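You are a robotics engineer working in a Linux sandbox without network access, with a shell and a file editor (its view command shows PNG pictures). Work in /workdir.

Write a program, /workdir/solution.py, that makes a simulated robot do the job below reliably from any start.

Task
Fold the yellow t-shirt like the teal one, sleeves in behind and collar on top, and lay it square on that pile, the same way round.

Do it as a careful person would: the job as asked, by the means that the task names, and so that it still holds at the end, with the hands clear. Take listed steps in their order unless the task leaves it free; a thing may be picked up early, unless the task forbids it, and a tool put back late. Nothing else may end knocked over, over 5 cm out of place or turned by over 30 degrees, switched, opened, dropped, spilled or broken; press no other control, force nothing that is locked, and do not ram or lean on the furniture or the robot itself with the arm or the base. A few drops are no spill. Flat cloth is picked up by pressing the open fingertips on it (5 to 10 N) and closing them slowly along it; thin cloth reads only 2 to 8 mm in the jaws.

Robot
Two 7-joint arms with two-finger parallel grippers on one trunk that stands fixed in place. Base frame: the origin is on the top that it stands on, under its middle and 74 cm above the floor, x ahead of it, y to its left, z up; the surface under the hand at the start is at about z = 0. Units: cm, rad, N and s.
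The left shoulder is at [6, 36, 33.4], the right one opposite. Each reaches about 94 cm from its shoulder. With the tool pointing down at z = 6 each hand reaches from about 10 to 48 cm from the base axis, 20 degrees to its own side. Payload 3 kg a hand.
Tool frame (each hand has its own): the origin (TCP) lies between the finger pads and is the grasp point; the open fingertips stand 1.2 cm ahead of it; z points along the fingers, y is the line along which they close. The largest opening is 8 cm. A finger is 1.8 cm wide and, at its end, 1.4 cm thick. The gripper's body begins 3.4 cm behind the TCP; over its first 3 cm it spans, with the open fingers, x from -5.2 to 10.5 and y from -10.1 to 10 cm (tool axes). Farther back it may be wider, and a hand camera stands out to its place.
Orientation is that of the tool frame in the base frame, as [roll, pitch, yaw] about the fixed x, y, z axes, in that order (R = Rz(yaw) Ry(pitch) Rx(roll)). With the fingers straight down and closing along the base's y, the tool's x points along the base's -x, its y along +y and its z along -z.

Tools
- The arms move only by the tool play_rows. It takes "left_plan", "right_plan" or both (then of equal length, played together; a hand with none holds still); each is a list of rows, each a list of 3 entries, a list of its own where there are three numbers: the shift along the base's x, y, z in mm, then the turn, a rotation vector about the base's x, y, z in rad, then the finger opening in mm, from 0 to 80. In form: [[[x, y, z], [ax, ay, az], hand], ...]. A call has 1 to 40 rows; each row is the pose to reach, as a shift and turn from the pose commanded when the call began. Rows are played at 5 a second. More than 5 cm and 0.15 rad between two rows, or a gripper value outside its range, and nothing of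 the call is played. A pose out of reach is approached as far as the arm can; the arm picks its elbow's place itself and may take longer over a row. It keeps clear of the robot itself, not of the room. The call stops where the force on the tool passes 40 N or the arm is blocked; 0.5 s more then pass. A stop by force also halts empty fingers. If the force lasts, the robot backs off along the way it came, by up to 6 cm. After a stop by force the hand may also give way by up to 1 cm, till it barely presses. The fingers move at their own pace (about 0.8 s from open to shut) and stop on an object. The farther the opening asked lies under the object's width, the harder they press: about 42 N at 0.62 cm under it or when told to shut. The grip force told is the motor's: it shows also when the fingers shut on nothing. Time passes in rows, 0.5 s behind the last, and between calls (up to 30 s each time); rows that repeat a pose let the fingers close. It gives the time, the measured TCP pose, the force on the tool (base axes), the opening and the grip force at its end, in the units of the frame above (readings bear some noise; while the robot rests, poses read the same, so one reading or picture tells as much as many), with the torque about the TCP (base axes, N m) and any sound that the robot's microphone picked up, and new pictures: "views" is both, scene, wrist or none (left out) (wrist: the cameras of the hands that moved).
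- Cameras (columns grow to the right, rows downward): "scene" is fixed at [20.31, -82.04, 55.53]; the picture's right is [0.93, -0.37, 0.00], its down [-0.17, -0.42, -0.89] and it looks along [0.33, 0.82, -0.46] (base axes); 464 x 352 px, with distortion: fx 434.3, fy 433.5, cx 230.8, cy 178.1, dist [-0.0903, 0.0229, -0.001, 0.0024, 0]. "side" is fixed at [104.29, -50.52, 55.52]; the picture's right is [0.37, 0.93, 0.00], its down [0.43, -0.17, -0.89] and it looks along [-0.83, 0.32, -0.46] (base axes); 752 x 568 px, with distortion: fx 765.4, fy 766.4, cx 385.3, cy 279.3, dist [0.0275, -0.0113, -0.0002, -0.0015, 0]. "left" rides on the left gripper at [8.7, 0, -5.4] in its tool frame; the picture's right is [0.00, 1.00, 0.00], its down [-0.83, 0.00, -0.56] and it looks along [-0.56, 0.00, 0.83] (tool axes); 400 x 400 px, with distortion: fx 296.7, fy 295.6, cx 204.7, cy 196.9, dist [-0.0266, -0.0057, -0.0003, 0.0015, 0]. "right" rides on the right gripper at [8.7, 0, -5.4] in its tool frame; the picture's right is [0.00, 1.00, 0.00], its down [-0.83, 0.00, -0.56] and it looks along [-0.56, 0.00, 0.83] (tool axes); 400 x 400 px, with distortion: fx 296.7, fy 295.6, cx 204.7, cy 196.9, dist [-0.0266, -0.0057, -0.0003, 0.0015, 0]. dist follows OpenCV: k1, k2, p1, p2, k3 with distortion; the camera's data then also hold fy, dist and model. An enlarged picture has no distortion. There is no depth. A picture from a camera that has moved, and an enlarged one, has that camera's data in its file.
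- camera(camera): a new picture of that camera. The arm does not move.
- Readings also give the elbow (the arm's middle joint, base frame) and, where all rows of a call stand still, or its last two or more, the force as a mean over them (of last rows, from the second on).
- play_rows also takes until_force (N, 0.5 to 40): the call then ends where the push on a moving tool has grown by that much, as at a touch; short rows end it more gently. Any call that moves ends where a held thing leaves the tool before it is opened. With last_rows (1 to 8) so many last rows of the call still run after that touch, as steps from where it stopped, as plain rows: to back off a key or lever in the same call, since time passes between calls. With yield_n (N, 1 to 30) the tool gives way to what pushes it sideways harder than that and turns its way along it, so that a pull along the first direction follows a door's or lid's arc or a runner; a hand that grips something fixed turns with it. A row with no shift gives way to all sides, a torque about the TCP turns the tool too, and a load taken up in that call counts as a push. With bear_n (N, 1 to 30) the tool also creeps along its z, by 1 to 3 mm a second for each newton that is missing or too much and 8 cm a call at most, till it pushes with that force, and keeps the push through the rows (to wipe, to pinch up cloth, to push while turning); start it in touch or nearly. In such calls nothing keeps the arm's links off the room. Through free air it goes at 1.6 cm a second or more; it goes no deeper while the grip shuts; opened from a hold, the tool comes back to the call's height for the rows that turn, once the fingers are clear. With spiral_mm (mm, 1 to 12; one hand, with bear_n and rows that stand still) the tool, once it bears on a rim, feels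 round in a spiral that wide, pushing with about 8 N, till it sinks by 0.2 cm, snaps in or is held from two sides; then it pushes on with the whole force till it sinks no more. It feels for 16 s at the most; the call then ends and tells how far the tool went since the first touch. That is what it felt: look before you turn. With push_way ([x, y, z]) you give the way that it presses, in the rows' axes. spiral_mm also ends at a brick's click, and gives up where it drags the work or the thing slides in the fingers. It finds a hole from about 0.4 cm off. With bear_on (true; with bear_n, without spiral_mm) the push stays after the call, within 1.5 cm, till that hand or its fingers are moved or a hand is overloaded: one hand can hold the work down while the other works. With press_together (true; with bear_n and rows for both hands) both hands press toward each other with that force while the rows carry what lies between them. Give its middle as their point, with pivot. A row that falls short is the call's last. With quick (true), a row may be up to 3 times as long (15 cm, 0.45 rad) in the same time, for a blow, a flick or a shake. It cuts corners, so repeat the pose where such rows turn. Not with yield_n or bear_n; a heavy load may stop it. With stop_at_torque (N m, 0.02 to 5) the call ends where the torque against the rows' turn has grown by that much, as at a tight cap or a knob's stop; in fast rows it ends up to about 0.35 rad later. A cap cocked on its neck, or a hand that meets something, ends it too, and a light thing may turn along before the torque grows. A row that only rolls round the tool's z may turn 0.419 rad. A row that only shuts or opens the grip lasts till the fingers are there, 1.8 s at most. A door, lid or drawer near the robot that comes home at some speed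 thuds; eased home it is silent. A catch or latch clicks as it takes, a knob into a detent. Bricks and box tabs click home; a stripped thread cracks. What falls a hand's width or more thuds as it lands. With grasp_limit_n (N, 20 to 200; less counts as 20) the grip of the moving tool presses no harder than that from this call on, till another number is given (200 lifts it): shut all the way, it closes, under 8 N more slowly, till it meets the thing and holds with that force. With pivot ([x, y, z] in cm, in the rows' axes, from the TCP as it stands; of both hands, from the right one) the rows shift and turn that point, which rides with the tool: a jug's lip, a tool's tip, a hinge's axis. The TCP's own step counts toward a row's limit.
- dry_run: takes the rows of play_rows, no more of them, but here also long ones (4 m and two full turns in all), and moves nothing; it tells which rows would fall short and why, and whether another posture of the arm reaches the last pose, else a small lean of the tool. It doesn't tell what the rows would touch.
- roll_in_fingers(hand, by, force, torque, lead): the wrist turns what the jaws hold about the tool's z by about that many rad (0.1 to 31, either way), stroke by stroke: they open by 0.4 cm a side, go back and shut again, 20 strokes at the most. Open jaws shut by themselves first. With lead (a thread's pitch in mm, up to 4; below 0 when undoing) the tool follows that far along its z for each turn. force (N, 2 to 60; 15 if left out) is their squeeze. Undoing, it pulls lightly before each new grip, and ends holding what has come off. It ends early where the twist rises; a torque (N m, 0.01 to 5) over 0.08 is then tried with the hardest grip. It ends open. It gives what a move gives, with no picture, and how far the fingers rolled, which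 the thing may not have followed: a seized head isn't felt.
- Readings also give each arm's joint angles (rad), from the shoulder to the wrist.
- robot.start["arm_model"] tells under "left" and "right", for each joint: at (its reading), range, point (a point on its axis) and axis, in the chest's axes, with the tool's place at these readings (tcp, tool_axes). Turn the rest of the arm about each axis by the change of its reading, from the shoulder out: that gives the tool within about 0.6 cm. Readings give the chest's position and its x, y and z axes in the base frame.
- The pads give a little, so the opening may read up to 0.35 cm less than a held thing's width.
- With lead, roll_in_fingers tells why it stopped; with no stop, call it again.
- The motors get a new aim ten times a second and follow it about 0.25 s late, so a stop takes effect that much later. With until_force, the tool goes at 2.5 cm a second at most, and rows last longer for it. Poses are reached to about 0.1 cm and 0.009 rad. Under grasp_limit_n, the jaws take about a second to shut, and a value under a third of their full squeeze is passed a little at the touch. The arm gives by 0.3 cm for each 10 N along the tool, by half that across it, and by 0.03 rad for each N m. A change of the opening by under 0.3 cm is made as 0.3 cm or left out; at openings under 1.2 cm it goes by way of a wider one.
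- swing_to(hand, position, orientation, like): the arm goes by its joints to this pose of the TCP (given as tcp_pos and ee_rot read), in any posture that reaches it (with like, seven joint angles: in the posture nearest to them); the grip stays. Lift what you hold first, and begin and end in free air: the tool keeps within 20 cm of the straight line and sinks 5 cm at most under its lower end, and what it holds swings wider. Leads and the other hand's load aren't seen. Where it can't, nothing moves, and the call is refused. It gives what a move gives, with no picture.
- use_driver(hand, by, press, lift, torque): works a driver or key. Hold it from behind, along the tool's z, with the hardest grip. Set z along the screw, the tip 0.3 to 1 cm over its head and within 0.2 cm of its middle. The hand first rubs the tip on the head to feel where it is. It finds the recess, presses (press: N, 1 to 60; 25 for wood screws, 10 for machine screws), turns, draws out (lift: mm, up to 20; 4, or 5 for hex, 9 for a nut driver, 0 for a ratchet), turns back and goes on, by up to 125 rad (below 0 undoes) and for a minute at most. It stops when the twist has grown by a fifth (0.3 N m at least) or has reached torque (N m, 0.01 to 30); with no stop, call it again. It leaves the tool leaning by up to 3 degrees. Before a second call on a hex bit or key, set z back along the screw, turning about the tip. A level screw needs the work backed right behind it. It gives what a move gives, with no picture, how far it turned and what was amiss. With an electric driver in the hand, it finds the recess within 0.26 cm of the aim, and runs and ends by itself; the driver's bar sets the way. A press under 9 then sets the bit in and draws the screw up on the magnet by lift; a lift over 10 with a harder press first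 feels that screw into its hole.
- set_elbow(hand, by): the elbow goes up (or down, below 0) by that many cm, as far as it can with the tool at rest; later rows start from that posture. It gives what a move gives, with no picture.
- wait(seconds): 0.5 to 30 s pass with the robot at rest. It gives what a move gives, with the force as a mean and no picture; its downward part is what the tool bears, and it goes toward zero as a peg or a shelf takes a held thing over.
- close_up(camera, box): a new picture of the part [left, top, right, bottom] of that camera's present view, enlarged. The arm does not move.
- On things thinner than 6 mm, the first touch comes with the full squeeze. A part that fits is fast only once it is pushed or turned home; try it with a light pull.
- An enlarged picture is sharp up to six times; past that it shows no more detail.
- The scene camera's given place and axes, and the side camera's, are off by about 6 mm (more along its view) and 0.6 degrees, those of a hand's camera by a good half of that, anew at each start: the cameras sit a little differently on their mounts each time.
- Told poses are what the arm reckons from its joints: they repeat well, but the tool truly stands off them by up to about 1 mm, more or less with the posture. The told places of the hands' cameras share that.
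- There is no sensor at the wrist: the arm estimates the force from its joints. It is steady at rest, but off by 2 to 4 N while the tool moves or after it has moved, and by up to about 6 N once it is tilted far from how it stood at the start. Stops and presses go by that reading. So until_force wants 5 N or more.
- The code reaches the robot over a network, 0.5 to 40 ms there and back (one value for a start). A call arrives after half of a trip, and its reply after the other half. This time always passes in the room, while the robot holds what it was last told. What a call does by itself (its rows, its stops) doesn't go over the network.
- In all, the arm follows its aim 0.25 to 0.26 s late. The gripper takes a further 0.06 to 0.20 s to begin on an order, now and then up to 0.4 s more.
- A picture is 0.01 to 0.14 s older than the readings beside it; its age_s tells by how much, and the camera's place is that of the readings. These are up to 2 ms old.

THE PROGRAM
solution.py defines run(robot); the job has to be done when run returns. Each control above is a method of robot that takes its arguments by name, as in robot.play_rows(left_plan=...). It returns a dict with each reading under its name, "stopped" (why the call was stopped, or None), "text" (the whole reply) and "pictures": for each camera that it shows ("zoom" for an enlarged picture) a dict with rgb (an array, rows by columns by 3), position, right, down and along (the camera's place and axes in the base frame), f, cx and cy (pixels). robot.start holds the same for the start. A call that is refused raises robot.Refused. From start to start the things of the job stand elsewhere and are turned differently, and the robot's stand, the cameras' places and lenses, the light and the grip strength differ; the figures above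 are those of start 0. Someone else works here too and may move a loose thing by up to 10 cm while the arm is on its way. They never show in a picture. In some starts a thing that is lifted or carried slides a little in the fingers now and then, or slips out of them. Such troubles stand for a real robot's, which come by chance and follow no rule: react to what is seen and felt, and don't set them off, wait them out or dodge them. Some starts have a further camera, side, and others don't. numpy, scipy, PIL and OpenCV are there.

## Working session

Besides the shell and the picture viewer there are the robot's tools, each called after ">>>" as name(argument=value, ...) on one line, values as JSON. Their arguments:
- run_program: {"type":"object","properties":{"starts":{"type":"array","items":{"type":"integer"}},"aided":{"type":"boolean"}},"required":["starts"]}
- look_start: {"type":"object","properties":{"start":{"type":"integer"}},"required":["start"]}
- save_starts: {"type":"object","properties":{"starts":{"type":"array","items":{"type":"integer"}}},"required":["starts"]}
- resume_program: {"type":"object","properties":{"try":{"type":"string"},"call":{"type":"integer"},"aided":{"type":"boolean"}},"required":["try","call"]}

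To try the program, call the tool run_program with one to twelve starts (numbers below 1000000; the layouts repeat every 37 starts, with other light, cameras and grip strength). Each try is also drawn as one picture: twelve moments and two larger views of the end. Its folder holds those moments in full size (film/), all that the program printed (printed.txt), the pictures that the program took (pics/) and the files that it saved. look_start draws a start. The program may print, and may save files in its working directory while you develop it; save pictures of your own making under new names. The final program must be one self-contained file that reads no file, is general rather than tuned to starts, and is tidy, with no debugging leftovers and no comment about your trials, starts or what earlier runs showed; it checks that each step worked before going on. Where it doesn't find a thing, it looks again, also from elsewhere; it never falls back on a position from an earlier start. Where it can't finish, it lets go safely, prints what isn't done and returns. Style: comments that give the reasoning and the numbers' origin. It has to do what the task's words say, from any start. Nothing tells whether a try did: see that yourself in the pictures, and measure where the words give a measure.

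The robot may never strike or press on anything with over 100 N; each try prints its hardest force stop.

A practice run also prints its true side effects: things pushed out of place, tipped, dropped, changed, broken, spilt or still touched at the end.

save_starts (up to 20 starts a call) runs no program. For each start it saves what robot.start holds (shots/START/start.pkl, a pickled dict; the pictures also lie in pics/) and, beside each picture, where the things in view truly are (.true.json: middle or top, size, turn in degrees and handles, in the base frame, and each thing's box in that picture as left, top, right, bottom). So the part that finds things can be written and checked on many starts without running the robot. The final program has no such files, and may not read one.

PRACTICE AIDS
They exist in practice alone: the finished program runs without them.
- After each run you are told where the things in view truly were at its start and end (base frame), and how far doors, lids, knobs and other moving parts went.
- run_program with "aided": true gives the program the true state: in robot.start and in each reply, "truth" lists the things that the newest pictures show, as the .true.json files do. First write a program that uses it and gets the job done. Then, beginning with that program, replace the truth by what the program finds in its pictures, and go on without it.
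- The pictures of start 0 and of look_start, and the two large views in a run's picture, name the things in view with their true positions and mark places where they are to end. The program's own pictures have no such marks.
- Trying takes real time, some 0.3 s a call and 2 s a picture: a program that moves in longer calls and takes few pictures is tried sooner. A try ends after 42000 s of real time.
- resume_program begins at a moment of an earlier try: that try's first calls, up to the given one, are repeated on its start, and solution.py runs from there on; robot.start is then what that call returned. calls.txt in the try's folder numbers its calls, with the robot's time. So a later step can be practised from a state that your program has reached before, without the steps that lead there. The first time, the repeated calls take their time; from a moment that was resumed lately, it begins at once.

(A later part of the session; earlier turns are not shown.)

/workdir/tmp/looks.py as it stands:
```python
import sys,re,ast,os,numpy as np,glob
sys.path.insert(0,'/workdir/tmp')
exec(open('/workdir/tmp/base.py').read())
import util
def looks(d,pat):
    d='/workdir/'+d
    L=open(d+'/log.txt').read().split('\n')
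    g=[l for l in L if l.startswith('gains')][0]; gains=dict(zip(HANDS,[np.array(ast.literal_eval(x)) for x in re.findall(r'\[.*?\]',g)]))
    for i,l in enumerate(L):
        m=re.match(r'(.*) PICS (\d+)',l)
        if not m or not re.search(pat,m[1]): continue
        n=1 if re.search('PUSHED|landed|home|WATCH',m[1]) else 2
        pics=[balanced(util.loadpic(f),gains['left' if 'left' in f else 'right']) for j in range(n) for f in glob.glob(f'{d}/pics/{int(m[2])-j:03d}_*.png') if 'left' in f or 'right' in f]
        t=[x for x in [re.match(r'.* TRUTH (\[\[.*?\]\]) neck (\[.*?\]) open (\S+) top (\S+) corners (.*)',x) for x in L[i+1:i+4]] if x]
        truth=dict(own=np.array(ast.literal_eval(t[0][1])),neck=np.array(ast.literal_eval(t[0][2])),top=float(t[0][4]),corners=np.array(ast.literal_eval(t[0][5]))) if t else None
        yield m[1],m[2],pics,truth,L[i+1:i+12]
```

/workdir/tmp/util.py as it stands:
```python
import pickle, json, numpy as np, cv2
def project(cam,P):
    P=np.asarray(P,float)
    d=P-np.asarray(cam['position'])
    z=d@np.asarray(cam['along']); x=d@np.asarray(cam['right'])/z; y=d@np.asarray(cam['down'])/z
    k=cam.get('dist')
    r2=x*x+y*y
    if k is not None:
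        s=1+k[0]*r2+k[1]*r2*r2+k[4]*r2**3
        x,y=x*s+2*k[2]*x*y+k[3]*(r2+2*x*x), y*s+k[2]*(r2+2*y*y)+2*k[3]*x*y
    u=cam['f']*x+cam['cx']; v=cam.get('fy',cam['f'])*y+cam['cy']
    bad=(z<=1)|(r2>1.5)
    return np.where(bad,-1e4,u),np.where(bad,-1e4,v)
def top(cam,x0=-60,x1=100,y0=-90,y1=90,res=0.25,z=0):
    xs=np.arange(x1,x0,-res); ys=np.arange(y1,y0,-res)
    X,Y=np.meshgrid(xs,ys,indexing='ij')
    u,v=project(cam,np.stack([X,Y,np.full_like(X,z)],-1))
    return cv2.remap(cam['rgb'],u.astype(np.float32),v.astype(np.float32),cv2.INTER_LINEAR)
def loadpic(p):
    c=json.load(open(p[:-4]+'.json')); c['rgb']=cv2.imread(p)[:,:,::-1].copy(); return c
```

```bash
cd /workdir; cat dev/g_job.py
```

```text
LAST_FRESH_START = 900
Option = collections.namedtuple('Option', 'grips pinches tracks site cost')


class Job(Worker):
    def __init__(self, robot):
        super().__init__(robot)
        self.stage, self.centre, self.heading, self.berth = 'open', None, 0.0, None
        self.home = self.waiting = self.seat = None
        self.lays, self.tried = [], collections.Counter()
        self.shakes = []

    def survey(self):
        for x, y, z in ((33, 24, 72), (24, 36, 70), (42, 24, 64)):
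            self.swing({h: camera_pose(np.array([x, y * SIDE[h], z]), [x + 7, y * SIDE[h]]) for h in HANDS})
            pics = [self.picture(h) for h in HANDS]
            LOG.truth(LOG.last, 'SURVEY')
            if not self.room:
                for k, h in enumerate(HANDS):
                    gains = colour_gains(pics[k], np.pad(patch(range(16), SIDE[h] * np.arange(9, 23)), ((0, 0), (0, 1))))
                    pics[k], self.gains[h] = balanced(pics[k], gains), gains * self.gains[h]
                LOG('gains', *self.gains.values())
                flaw, pile = min((find_pile([pic], (35, 28 * SIDE[h])) for h, pic in zip(HANDS, pics)), key=lambda f: f[0])
                if flaw > 0.6:
                    continue
                self.room, self.home, self.waiting = Room(*find_table(pics), pile), pile, pile
                LOG('room', flaw, self.room.edges, pile.origin, round(np.degrees(pile.angle)))
            shape = max((Shape(pics, (35, y), self.cloth_height) for y in (-20, 25)), key=lambda s: s.area)
            if shape.area > 100:
                self.centre = shape.points.mean(0)
                return shape
        raise Lost('the yellow shirt was not found' if self.room else 'the pile was not found')

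    def make_room(self, shape):
        rated = []
        for room in waiting_rooms(self.room):
            if room is self.room or shape.inside(way_of(self.home, room.pile)).max() < 0:
                room.docks = find_docks(room, self.home)
                cost = sum(least_cost(room, kind) for kind in ('side', 'hem', 'shoulders')) + np.mean([least_cost(room, 'wide', [h]) for h in HANDS])
                cost -= 5 * (self.home.local(room.pile.origin)[0] * FORCE.get(START, 0) > 1)
                LOG('waiting', self.home.local(room.pile.origin), cost)
                rated.append((cost + 0.5 * (room is not self.room), room))
                if cost < 7.5:
                    break
        self.room = min(rated, key=lambda r: r[0])[1]
        self.waiting, self.room.pile = self.room.pile, self.home
        if self.waiting is not self.home:
            self.move_bare_pile(self.waiting)

    def cloth_height(self, xy):
        return self.room.height(xy) + dict(strip=1.0, packet=1.7, landed=2.0, home=2.0).get(self.stage, 0.5)

    def see_shirt(self):
        for _ in range(2):
            pics = (self.watch_pile if self.stage in ('landed', 'home') else self.look)(self.centre)
            LOG.truth(LOG.last, 'LOOK ' + self.stage)
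            if self.stage not in ('landed', 'home'):
                self.see_pile(pics, self.room.pile, beyond=2)
            shape = Shape(pics, self.centre, self.cloth_height)
            if shape.area < 100:
                return self.survey()
            before, self.centre = self.centre, shape.points.mean(0)
            if length(self.centre - before) < 15:
                break
        LOG('area', round(shape.area), 'print', shape.printed)
        return shape

    def inset(self, usual):
        return usual + 0.4 * min(self.empty_pinches, 3)

    def carry_plan(self, grips, pinches, tracks, cost, note, twist_cost):
        tracks = carried(grips, tracks)
        cost += 0.3 * worry(self.room.off_robot(swept({h: track[1:5] for h, track in tracks.items()})).min())
        cost += 0.003 * length(tracks['left'][4] - tracks['left'][1])
        return Plan(self.room, facing(tracks), pinches, cost, note, twist_cost=twist_cost)

    def lay_plans(self, options):
        options = [o for o in options if direction(o.grips['left'] - o.grips['right'])[1] > -0.75
                   and min(self.room.footing(o.grips[h][:2]) for h in o.pinches) > 0.7]
        options.sort(key=lambda o: o.site.total + o.cost + min(reach_cost(o.grips) / 2, 5))
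        return [self.carry_plan(grips, pinches, {h: self.room.over_pile(site.frame(track)) for h, track in tracks.items()}, site.cost + cost, site, 0.4)
                for grips, pinches, tracks, site, cost in options[:30]]

    def shake_out(self, shape, spot, heading, part, side=0):
        plans = []
        for holder in self.holding or HANDS:
            sleeve_hand = OTHER[holder] if part == 'hem' else holder
            later = least_cost(self.room, 'wide', [sleeve_hand])
            if side:
                later += least_cost(self.room, 'shoulders', [holder if side > 0 else OTHER[holder]])
            for site in sites(self.room, 'cone', holder)[:6]:
                high, low = site.frame(site.lay.tracks[holder][:2])
                middle = [middle_yaw(holder, xy) for xy in (spot, high)]
                h0, h1 = middle + wrap(np.array([heading, site.frame.angle + np.pi]) - middle)
                track = [(*spot, h0), (*(spot + 0.15 * (high - spot))[:2], max(24, spot[2]), h0), (*(spot + high)[:2] / 2, 50, (h0 + h1) / 2),
                         (*high[:2], 55, h1), (*low, h1)]
                plans.append(Plan(self.room, {holder: track}, {} if self.holding else {holder: AT_TIP}, site.cost + later, (site.frame, sleeve_hand),
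                                  (0,) if self.holding else TWISTS[:5] + (np.pi,)))
        stops, (frame, sleeve_hand) = self.take(shape, plans)
        self.stage, self.centre = 'open', frame([0, 15])
        self.shakes = [part] if self.lays else self.shakes + [part]
        self.lays, self.tried = [], collections.Counter(held=part == 'held')
        self.move(self.lifted(), *stops)

        holder, = self.holding
        held = self.arms.now(holder)[:3]
        shape = Shape(self.watch(OTHER[holder], frame([0, 6]), 40), frame([0, 6]), self.cloth_height)
        LOG.truth(LOG.last, 'WATCH cone')
        points = shape.grid.xy[shape.depth > self.inset(1.0)]
        points = points[(length(points - frame([0, 4])) < 20) & (self.room.footing(points) > 1)]
        if not len(points):
            self.put_down()
            raise Setback('the trailing tip is out of reach')
        grips = {holder: held, OTHER[holder]: self.room.spot(points[length(points - held[:2]).argmax()])}
        stops, site = self.take(shape, self.lay_plans(Option(grips, {OTHER[holder]: AT_SEAM}, site.lay.tracks, site, 0) for site in sites(self.room, 'wide', sleeve_hand)))
        LOG('WIDE', site.frame.origin, round(np.degrees(site.frame.angle)), site.frame.sign, 'sleeve hand', sleeve_hand, 'laycost', site.lay.cost)
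        self.centre = site.frame([0, -15])
        self.carry_and_lay(stops, feel=2.0)

    def shoulder_grip(self, shape, top, x):
        return self.room.spot(top([x, np.clip(shape.extent(top, 1, [x], 1)[0], -5.5, -1) - self.inset(1.3)]))

    def lay_on_side(self, shape, tops, corners):
        options = []
        for flaw, collar, hem in find_flat_sides(shape, corners) if shape.area > 1150 and shape.printed > 15 else ():
            grips = self.shoulder_grip(shape, collar, SHOULDER[0]), self.room.spot(hem([HEM_FOLD[0], -43 + self.inset(1.4)]))
            chord = length((grips[0] - grips[1])[:2])
            LOG('  side', collar.sign, 'flaw', flaw, 'chord', chord, 'inside', shape.inside(grips[0][:2]))
            if shape.inside(grips[0][:2]) > 0.8 and (flaw < 0.33 and abs(chord - CHORD) < 1.3 or 'hem' in self.lays):
                flaw += 0.25 * all(top.sign != collar.sign for _, top in tops)
                options += [Option(pair(hand, *grips), {hand: AT_SEAM, OTHER[hand]: AT_OPEN_HEM}, pair(hand, *side_tracks(site.lay.drag, chord + STRETCH)), site, 2 * flaw)
                            for hand in HANDS for site in sites(self.room, 'side', hand) if site.frame.sign != collar.sign]
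        stops, site = self.take(shape, self.lay_plans(options))
        self.berth, self.centre, self.heading, self.stage = site.frame, site.frame([-3, -20]), site.frame.angle, 'side'
        self.lays.append('side')
        LOG('SIDE berth', site.frame([0, -21.5]), round(np.degrees(site.frame.angle)), site.frame.sign, 'drag', site.lay.drag, 'last True')
        self.carry_and_lay(stops)

    def end_options(self, kind, grips, span, up):
        return [Option(pair(hand, *grips[::1 if up else -1]), dict.fromkeys(HANDS, AT_CORNER if kind == 'hem' else AT_SEAM),
                       pair(hand, *end_tracks(kind, (span + STRETCH) / 2, site.lay.drag)), site, 0)
                for hand in HANDS for site in sites(self.room, kind, hand)]

    def lay_by_end(self, shape, kind, options, feel):
        limit = least_cost(self.room, kind) + (9 if self.lays else 1.2 + len(self.shakes))
        plans = self.lay_plans(options)
        LOG('  limit', kind, limit, min([plan.cost for plan in plans] + [99])) if plans else None
        stops, site = self.take(shape, [plan for plan in plans if plan.cost < limit])
        self.centre = site.frame([0, -21])
        self.lays.append(kind)
        LOG('END LAY', kind, self.centre, round(np.degrees(site.frame.angle)), 'drag', site.lay.drag)
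        self.carry_and_lay(stops, feel, sweep=kind == 'hem')

    def lay_by_hem(self, shape, tops, corners):
        options, up = [], shape.printed > 15
        for a, b in itertools.permutations(corners, 2) if self.lays[-1:] != ['hem'] or not up else ():
            frame = Frame(b.apex, bearing(a.apex - b.apex) + np.pi / 2)
            if 27.5 < length(a.apex - b.apex) < 35 and all(frame.axes[1] @ sum(c.edges) > 0.7 and abs(c.edges @ frame.axes[0]).max() > 0.92 for c in (a, b)):
                grips = [self.room.spot(c.apex + self.inset(1.3) * sum(c.edges)) for c in (a, b)]
                options += self.end_options('hem', grips, 2 * (HALF_OUTLINE[10, 0] - self.inset(1.3)), up)
        self.lay_by_end(shape, 'hem', options, 0.8)

    def lay_by_shoulders(self, shape, tops, corners):
        options = []
        for _, top in tops[:1] if self.lays[-1:] != ['shoulders'] else ():
            top = Frame(top.origin, top.angle)
            xs = np.arange(11, 7, -0.5)
            seam = np.interp(xs, *HALF_OUTLINE[:8].T)
            flat = [xs[(shape.inside(top(np.c_[way * (xs + 1), seam - 1.8])) > 0.3) & (shape.extent(top, 1, way * xs, 1) < seam + 2.5)] * way for way in (1, -1)]
            LOG('  shoulders', [x[:1] for x in flat], 'up', face_up(shape, top))
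            if all(len(x) for x in flat):
                grips = [self.shoulder_grip(shape, top, x[0]) for x in flat]
                options += self.end_options('shoulders', grips, length((grips[0] - grips[1])[:2]), face_up(shape, top))
        self.lay_by_end(shape, 'shoulders', options, 0)

    def open_out(self, shape):
        tops = find_tops(shape)
        corners = [c for c in shape.corners() if c.flaw < 0.8 and shape.area > 480 and all(length(c.apex - top(CUFF)) > 11 for _, top in tops)]
        LOG('tops', [(round(f, 2), t.sign) for f, t in tops], 'corners', [(round(float(c.flaw), 2), c.apex.round(1).tolist()) for c in shape.corners()[:4]])
        for lay in (self.lay_on_side, self.lay_by_hem, self.lay_by_shoulders) if len(self.lays) < 4 and 'side' not in self.lays else ():
            attempt = lay.__name__, len(self.lays)
            if self.tried[attempt] < 3:
                self.tried[attempt] += 1
                try:
                    return lay(shape, tops, corners)
                except NoWay as why:
                    LOG('NoWay', lay.__name__, why)
        lobes = shape.lobes(self.room)
        if not self.shakes:
            lobes = sorted((lobe for lobe in lobes[1:] if lobe[0] > 0.8 * lobes[1][0]), key=lambda lobe: length(lobe[1] - lobes[0][1])) + lobes
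        if 'side' in self.lays:
            lobes.sort(key=lambda lobe: -lobe[1] @ unit(self.heading))
        grips = [(top(CUFF), bearing(top([0, -25]) - top(CUFF)), 'cuff', top.sign * (1 if face_up(shape, top) else -1)) for flaw, top in tops if flaw < 0.37]
        grips += [(c.apex + self.inset(1.3) * sum(c.edges), bearing(sum(c.edges)), 'hem', 0) for c in corners]
        grips += [(spot + self.inset(0) * unit(heading), heading, f'lobe {k}', 0) for k, (_, spot, heading) in enumerate(lobes)]
        grips = [grip for grip in grips if self.room.footing(grip[0]) > 1.2]
        grips.sort(key=lambda grip: self.shakes[1:][-3:].count(grip[2]) + (not self.lays and length(self.let_go - grip[0]).min() < 7))
        skip = self.tried['shake'] // 2 % max(len(grips), 1)
        self.tried['shake'] += 1
        for spot, heading, part, side in (grips[skip:] + grips[:skip])[:4]:
            try:
                LOG('CONE', spot, part, side)
                return self.shake_out(shape, self.room.spot(spot), heading, part, side)
            except NoWay:
                if self.holding:
                    raise
        raise Setback('no part of the shirt is in reach')

    def fold(self, shape, tracks, pinch, stage, sweep):
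        tracks = [with_sweep(track, np.append(sweep, 0)) for track in tracks]
        stops, _ = self.take(shape, [Plan(self.room, facing(pair(hand, *tracks)), dict.fromkeys(HANDS, pinch), twist_cost=FOLD_TWIST_COST) for hand in HANDS])
        self.stage = stage
        self.move(self.lifted(), *at_speed(stops[:-1], 15))
        self.release(HANDS, stops[-1] if any(sweep) else None)

    def fold_far_side(self, shape):
        far = [top for flaw, top in find_tops(shape) if top.sign != self.berth.sign and flaw < 0.45]
        if not far or face_up(shape, far[0]):
            return False
        flaw, frame = fit(shape, FLAT_SIDE, far[0])
        neck = frame([frame.local(far[0].origin)[0], 0])
        frame = Frame(neck, bearing(neck - frame([0, -43])), frame.sign)
        ys = np.arange(-39, -5, 3)
        near = -shape.extent(frame, 0, ys, -1) - fold_line(ys)
        bottom = shape.extent(frame, 1, np.arange(-5, 14, 3), -1) + 43.3
        side = shape.extent(frame, 0, ys[:7], 1) - 16.5
        cuff = shape.tip(far[0](CUFF), frame.axes[0] + 0.25 * frame.axes[1], 3.5, self.room, self.inset(0.9))
        hem = shape.tip(frame(HEM_CORNER), frame.axes[0] - frame.axes[1], 6, self.room, self.inset(1.0))
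        worst = abs(np.r_[near, bottom, side]).max()
        LOG('half-laid flaw', flaw, 'worst', worst, 'near', near.round(1), 'bottom', bottom.round(1), 'far', side.round(1))
        if cuff is None or hem is None or worst > 2.0:
            return False
        tracks = []
        for spot, excess, line, end_z in ((cuff, near[-4:].mean(), FOLDS[1], 3.5), (hem, near[:4].mean(), FOLDS[0], 3.0)):
            (x, y), z = frame.local(spot), self.room.spot(spot)[2]
            tracks.append(frame(arc((x, y), (2 * (line + 0.5 - 0.5 * excess) - x - 0.5 * (z - 1.5), y), z, end_z)))
        self.centre, self.heading = frame([0, -21]), frame.angle
        self.fold(shape, tracks, AT_SEAM, 'strip', np.zeros(2))
        return True

    def fold_in_half(self, shape):
        frame = squared(shape, self.heading)
        frame = Frame(frame([0, shape.extent(frame, 1, [0], 1)[0] + 1.3]), frame.angle)
        flaw, collar = fit(shape, COLLAR, frame)
        ys = np.arange(-40, -5, 3)
        edges = np.array([way * shape.extent(frame, 0, ys, way) for way in (1, -1)])
        bottom = shape.extent(frame, 1, (1, -1) * (edges[:, 0] - 1.8), -1)
        LOG('strip collar', flaw, frame.local(collar.origin), wrap(collar.angle - frame.angle), 'edges', edges.round(1), 'bottom', bottom)
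        if flaw > 0.4 or abs(frame.local(collar.origin)[0]) > 2 or abs(edges - fold_line(ys)).max() > 2.5 or abs(bottom + 43).max() > 4:
            return False
        tracks = []
        for way, edge, y in zip((1, -1), edges[:, 0], bottom + self.inset(1.1)):
            track = arc((way * (edge - self.inset(0.8)), y), (way * (edges[:, 0].mean() - 0.8), -50.3 - y), 1.5, 4.2)
            tracks.append(frame(track + np.outer([0, 1, 1, 1, 0.6], [way * SPREAD, 0, 0])))
        self.centre = frame([0, -11])
        self.fold(shape, tracks, AT_STRIP, 'packet', 3.5 * frame.axes[1])
        return True

    def packet_grips(self, shape, frame, size):
        y = shape.extent(frame, 1, [-6, 6], -1).mean() + self.inset(1.6)
        xs = np.array([shape.extent(frame, 0, [y + 1], way)[0] - way * self.inset(1.3) for way in (1, -1)])
        grips = pair(corner_hand(self.room), *(self.room.spot(frame([x, y])) for x in xs))
        return grips, -xs - np.sign(xs) * SPREAD / 2, size[1] / 2 - y

    def transfer(self, shape):
        frame, size = measure_packet(shape, self.heading)
        if abs(size - [2 * FOLDS[1], 21]).max() > 3.5 or shape.printed > 1.5 or self.room.off_pile(frame.origin) < 5:
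            return False
        grips, xs, hang = self.packet_grips(shape, frame, size)
        dock = best_dock(self.room, shape.outline, grips, 9)[1]
        if self.tried['docking'] < (1 if dock is self.room.pile else 2):
            self.tried['docking'] += 1
            self.move_bare_pile(dock)
            return True
        stops, _ = self.take(shape, [self.carry_plan(grips, dict.fromkeys(HANDS, AT_PACKET), landing(self.room, xs, hang), 0, None, CARRY_TWIST_COST)])
        LOG('TRANSFER')
        self.stage, self.centre, self.heading = 'landed', self.room.pile.origin, self.room.pile.angle
        self.carry_and_lay(stops, speeds=(17, 14, 10))
        return True

    def check_landing(self, shape):
        pile = self.room.pile
        if untidiness(shape, pile) > 1 or not face_up(shape, Frame(pile([0, PILE_HALF[1]]), pile.angle)):
            return False
        packet = measure_packet(shape, pile.angle)[0]
        self.stage, self.seat = 'home', Frame(packet.local(pile.origin), pile.angle - packet.angle)
        return self.bring_home(shape)

    def bring_home(self, shape):
        packet = measure_packet(shape, self.room.pile.angle)[0]
        self.room.pile = Frame(packet(self.seat.origin), packet.angle + self.seat.angle)
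        LOG('HOME', self.home.local(self.room.pile.origin), np.degrees(wrap(self.room.pile.angle - self.home.angle)), untidiness(shape, self.room.pile))
        if length(self.room.pile.origin - self.home.origin) < 2.5:
            self.stage = 'done' if untidiness(shape, self.room.pile) < 1.25 else 'open'
        else:
            self.push_pile(self.home, loaded=True)
            self.centre = self.room.pile.origin
        return True

    def late(self):
        return self.arms.reading['time_s'] > LAST_FRESH_START

    def put_down(self):
        for hand in list(self.holding):
            now = self.arms.now(hand)
            self.arms.move({hand: np.r_[self.centre, PILE_TOP + 4, now[3:]]})
        self.release(list(self.holding))

    def recover(self):
        self.holding = {h for h in self.holding if self.arms.width(h) > 0.08}
        aloft = [h for h in self.holding if self.arms.now(h)[2] > 16 or self.room.inside_edge(self.arms.now(h)[:2]) < 0]
        keeper = max(aloft, key=lambda h: self.room.free(self.arms.now(h)[:2]), default=None)
        self.release([h for h in HANDS if h != keeper and (self.arms.grip[h] < 50 or self.arms.now(h)[2] < 12)])
        if keeper and not self.late() and not self.tried['held']:
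            self.tried['held'] += 1
            now = self.arms.now(keeper)
            self.shake_out(None, now[:3], now[3], 'held')
        self.put_down()

    def step(self, shape):
        steps = dict(side=[self.fold_far_side], strip=[self.fold_in_half, self.fold_far_side], packet=[self.transfer, self.fold_in_half],
                     landed=[self.check_landing, self.transfer], home=[self.bring_home], open=[])
        self.tried[self.stage, len(self.lays)] += 1
        if self.tried[self.stage, len(self.lays)] < 7 and any(step(shape) for step in steps[self.stage]):
            return
        if self.stage == 'home':
            raise Lost('the pile could not be pushed back to its place')
        if self.late() and ('side' in self.lays or not self.lays):
            raise Lost('the shirt is not folded neatly on the pile, and there is no time to begin again')
        self.stage = 'open'
        if length(self.room.pile.origin - self.waiting.origin) > 9 and self.tried['clearing'] < 2:
            self.tried['clearing'] += 1
            return self.push_pile(self.waiting, loaded=True)
        self.open_out(shape)

    def work(self):
        shape = self.survey()
        while self.stage != 'done':
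            if self.arms.reading['time_s'] > LAST_FRESH_START + 300:
                raise Lost('time ran out before the shirt lay folded on the pile')
            try:
                if shape is None:
                    self.recover()
                elif not self.room.docks:
                    self.make_room(shape)
                    if self.waiting is self.home:
                        continue
                else:
                    self.step(shape)
                shape = self.stage == 'done' or self.see_shirt()
            except Setback as why:
                LOG('SETBACK', why)
                self.tried[self.stage, len(self.lays)] += isinstance(why, NoWay)
                shape = None

    def give_up(self):
        self.recover() if self.room else None
        for _ in range(3):
            if self.room and length(self.room.pile.origin - self.home.origin) > 3:
                try:
                    self.push_pile(self.home, loaded=True)
                except Setback:
                    self.recover()

    def run(self):
        try:
            self.work()
            LOG('END done')
        except Lost as why:
            print('Not done:', why)
            LOG('END lost', why)
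            self.tried['held'] += 1
            self.give_up()
```

```bash
cd /workdir; cat tmp/base.py tmp/t104.py tmp/t120.py tmp/t100.py; ls runs | grep -E '^0(30|31)'
```

```text
import sys,pickle,numpy as np
sys.path.insert(0,'/workdir/tmp')
src=''.join(open(f'/workdir/dev/{f}.py').read() for f in ('a_core','b_arms','c_plan','d_shirt','e_see','f_moves','g_job'))
class L_:
    def __call__(s,*a): pass
LOG=L_()
exec(src)
LAY=pickle.load(open('/workdir/tmp/layouts.pkl','rb')); LAY[25].update(ways=LAY[26]['ways'],edges=LAY[26]['edges'])
def room_of(n,by=(0,0)):
    l=LAY[n]; e=l['edges'].copy()
    if n==21: e[2]=5
    elif l['pile'][1]<0: e[1]=120-e[3]
    else: e[2]=120-e[0]
    f=Frame(l['pile'][:2],l['collar'])
    return Room(l['ways'],e,Frame(f(by),f.angle))
exec(open('/workdir/tmp/looks.py').read())
LOG=lambda *a:print('    ',*[np.round(x,1).tolist() if isinstance(x,(np.ndarray,float,np.floating)) else x for x in a]) if a[0].startswith('LANDED') else None
for d in sys.argv[1:]:
    L=open('/workdir/'+d+'/log.txt').read()
    for tag,num,pics,t,after in looks(d,'LOOK (landed|home)'):
        pre=L[:L.index(f'{tag} PICS {num}')]+'\n'.join(after[:3])
        m=re.findall(r' TEAL (\[.*?\]) (\S+)',pre)[-1]
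        pile=Frame(np.array(ast.literal_eval(m[0]))[:2],np.radians(float(m[1])+90))
        room=Room(None,None,pile)
        shape=Shape(pics,pile.origin,lambda xy:room.height(xy)+2.0)
        print(d[-7:],tag,num,'truth',pile.local(t['corners'][:,:2]).round(1).tolist() if t else None, t and t['top'])
        print('   ',round(untidiness(shape,pile),2))
# pile before landing / landed packet, drawn in the true pile frame
import sys,re,ast,glob,numpy as np,cv2
sys.path.insert(0,'/workdir/tmp')
from base import *
import util
def draw(a,F,z,n=260,half=17):
    g=(np.arange(n)*2*half/n-half)
    P=F(np.dstack(np.meshgrid(g,-g)))
    u,v=project(a,np.dstack([P,np.full((n,n),z)])); im=cv2.remap(a['rgb'],u,v,cv2.INTER_CUBIC)
    ok=im.sum(-1)>0
    im=np.ascontiguousarray(np.clip(im*(190/np.percentile(im[ok],85)),0,255).astype(np.uint8))
    px=lambda p:tuple(np.round([(p[0]+half)*n/2/half,(half-p[1])*n/2/half]).astype(int))
    cv2.rectangle(im,px((-9.45,-11.45)),px((9.45,11.45)),(255,255,255),1); cv2.rectangle(im,px((-11.95,-13.95)),px((11.95,13.95)),(255,0,0),1)
    return im,px
def landings(d):
    L=open(d+'/log.txt').read().split('\n')
    for i,l in enumerate(L):
        m=re.match(r'LOOK landed PICS (\d+)',l)
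        if m:
            t=re.search(r'TEAL (\[.*?\]) (\S+)',[x for x in L[:i+4] if re.search(r' TEAL \[',x)][-1])
            F=Frame(np.array(ast.literal_eval(t[1]))[:2],np.radians(float(t[2])+90))
            tr=re.match(r'.* TRUTH (\[\[.*?\]\]) neck (\[.*?\]) open (\S+) top (\S+) corners (.*)',L[i+1])
            pushed=[x for x in L[:i] if x.startswith('PUSHED PICS')]
            yield F,m[1],pushed and pushed[-1].split()[-1],np.array(ast.literal_eval(tr[2])),np.array(ast.literal_eval(tr[5])),i,L
def pic(d,num): return util.loadpic([f for f in glob.glob(f'{d}/pics/{num}_*.png') if 'left' in f or 'right' in f][0])
if __name__=='__main__':
  ims=[]
  for d in sys.argv[1:]:
    for F,num,pnum,neck,corners,i,L in landings(d):
        s=''
        if pnum:
            a=pic(d,pnum); flaw,est=find_pile([a],F.origin); s='est %s %.1f'%(F.local(est.origin).round(1),np.degrees(wrap(4*(est.angle-F.angle))/4))
            im,px=draw(a,F,3.8); cv2.putText(im,d[-3:]+' '+s,(3,12),0,0.4,(255,255,255)); ims.append(im)
        else: ims.append(np.zeros((260,260,3),np.uint8))
        im,px=draw(pic(d,num),F,5.7)
        for p in [neck,*corners]: cv2.circle(im,px(F.local(p[:2])),2,(255,0,255),-1)
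        cv2.putText(im,d[-3:],(3,12),0,0.4,(255,255,255)); ims.append(im); print(d,s,corners[:,2],neck[2])
  cols=6; ims+=[np.zeros_like(ims[0])]*(-len(ims)%cols)
  cv2.imwrite('/workdir/tmp/a.png',np.vstack([np.hstack(ims[i:i+cols]) for i in range(0,len(ims),cols)])[:,:,::-1])
import sys,re,ast,numpy as np
for d in sys.argv[1:]:
    teal=None; rows=[]
    L=open(d+'/log.txt').read().split('\n')
    for i,l in enumerate(L):
        m=re.match(r'LOOK (landed|home) TRUTH (\[\[.*?\]\]) neck (\[.*?\]) open (\S+) top (\S+) corners (.*)',l)
        if m:
            near=[x for x in L[i-3:i+4] if re.match(r'LOOK \w+ TEAL ',x)]
            prev=[x for x in L[:i+4] if re.search(r' TEAL \[',x)]
            t=re.search(r'TEAL (\[.*?\]) (\S+)',(near or prev)[-1]); c=np.array(ast.literal_eval(t[1]))[:2]; a=np.radians(float(t[2])+90)
            ax=np.array([[np.sin(a),-np.cos(a)],[np.cos(a),np.sin(a)]])
            loc=lambda p:np.round((np.array(p)[...,:2]-c)@ax.T,1).tolist()
            print(d[-7:],m[1],'fresh' if near else 'old','top',m[5],'neck',loc(ast.literal_eval(m[3])),'corners',loc(ast.literal_eval(m[6])),'own',loc(ast.literal_eval(m[2])))
        if l.startswith('LANDED'): print('    ',l[:150])
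030_start222
030_start223
030_start225
030_start227
030_start229
030_start234
030_start235
030_start239
030_start242
030_start243
030_start250
030_start256
031_start260
031_start261
031_start264
031_start265
031_start267
031_start269
031_start272
031_start275
031_start280
031_start282
031_start293
031_start309
```

```bash
cd /workdir; cat tmp/t111.py; cat build.sh
```

```text
exec(open('/workdir/tmp/base.py').read())
import time
def desc(s,y=-21): return f"{s.total:.1f} {s.frame([0,y]).round().astype(int).tolist()}/{np.degrees(s.frame.angle):.0f}{'+' if s.frame.sign>0 else '-'} d{s.lay.drag}"
def show(room,tag):
    print(tag,room.pile.origin.round(),'docks',[(round(float(c),1),home.local(d.origin).round().astype(int).tolist()) for c,d in sorted(room.docks,key=lambda d:d[0])[:3]])
    for kind in KINDS:
        best={}
        for h in HANDS:
            for s in sites(room,kind,h):
                best.setdefault((h[0],s.frame.sign) if kind=='side' else h[0],s)
        print('    ',kind,' | '.join(f"{k[0]} {desc(s,0 if kind=='wide' else -21)}" for k,s in sorted(best.items(),key=lambda kv:kv[1].total)),flush=True)
KINDS=os.environ.get('KINDS','side hem shoulders wide').split() if 'os' in dir() else None
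import os
KINDS=os.environ.get('KINDS','side hem shoulders wide').split()
for n in map(int,sys.argv[1:]):
    r=room_of(n); home=r.pile
    rooms=list(waiting_rooms(r))
    for room in (rooms[1:] if home.origin[1]>0 and n!=21 else rooms[:1]):
        t=time.time(); room.docks=find_docks(room,home)
        show(room,f'{n} edges {r.edges[[0,3]]} waiting {home.local(room.pile.origin).round()}'); print('     %.0f s'%(time.time()-t))
#!/bin/sh
cd /workdir; cat dev/a_core.py dev/log.py dev/b_arms.py dev/c_plan.py dev/d_shirt.py dev/e_see.py dev/f_moves.py dev/g_job.py > solution.py
for f in "$@"; do cat dev/$f.py >> solution.py; done
```

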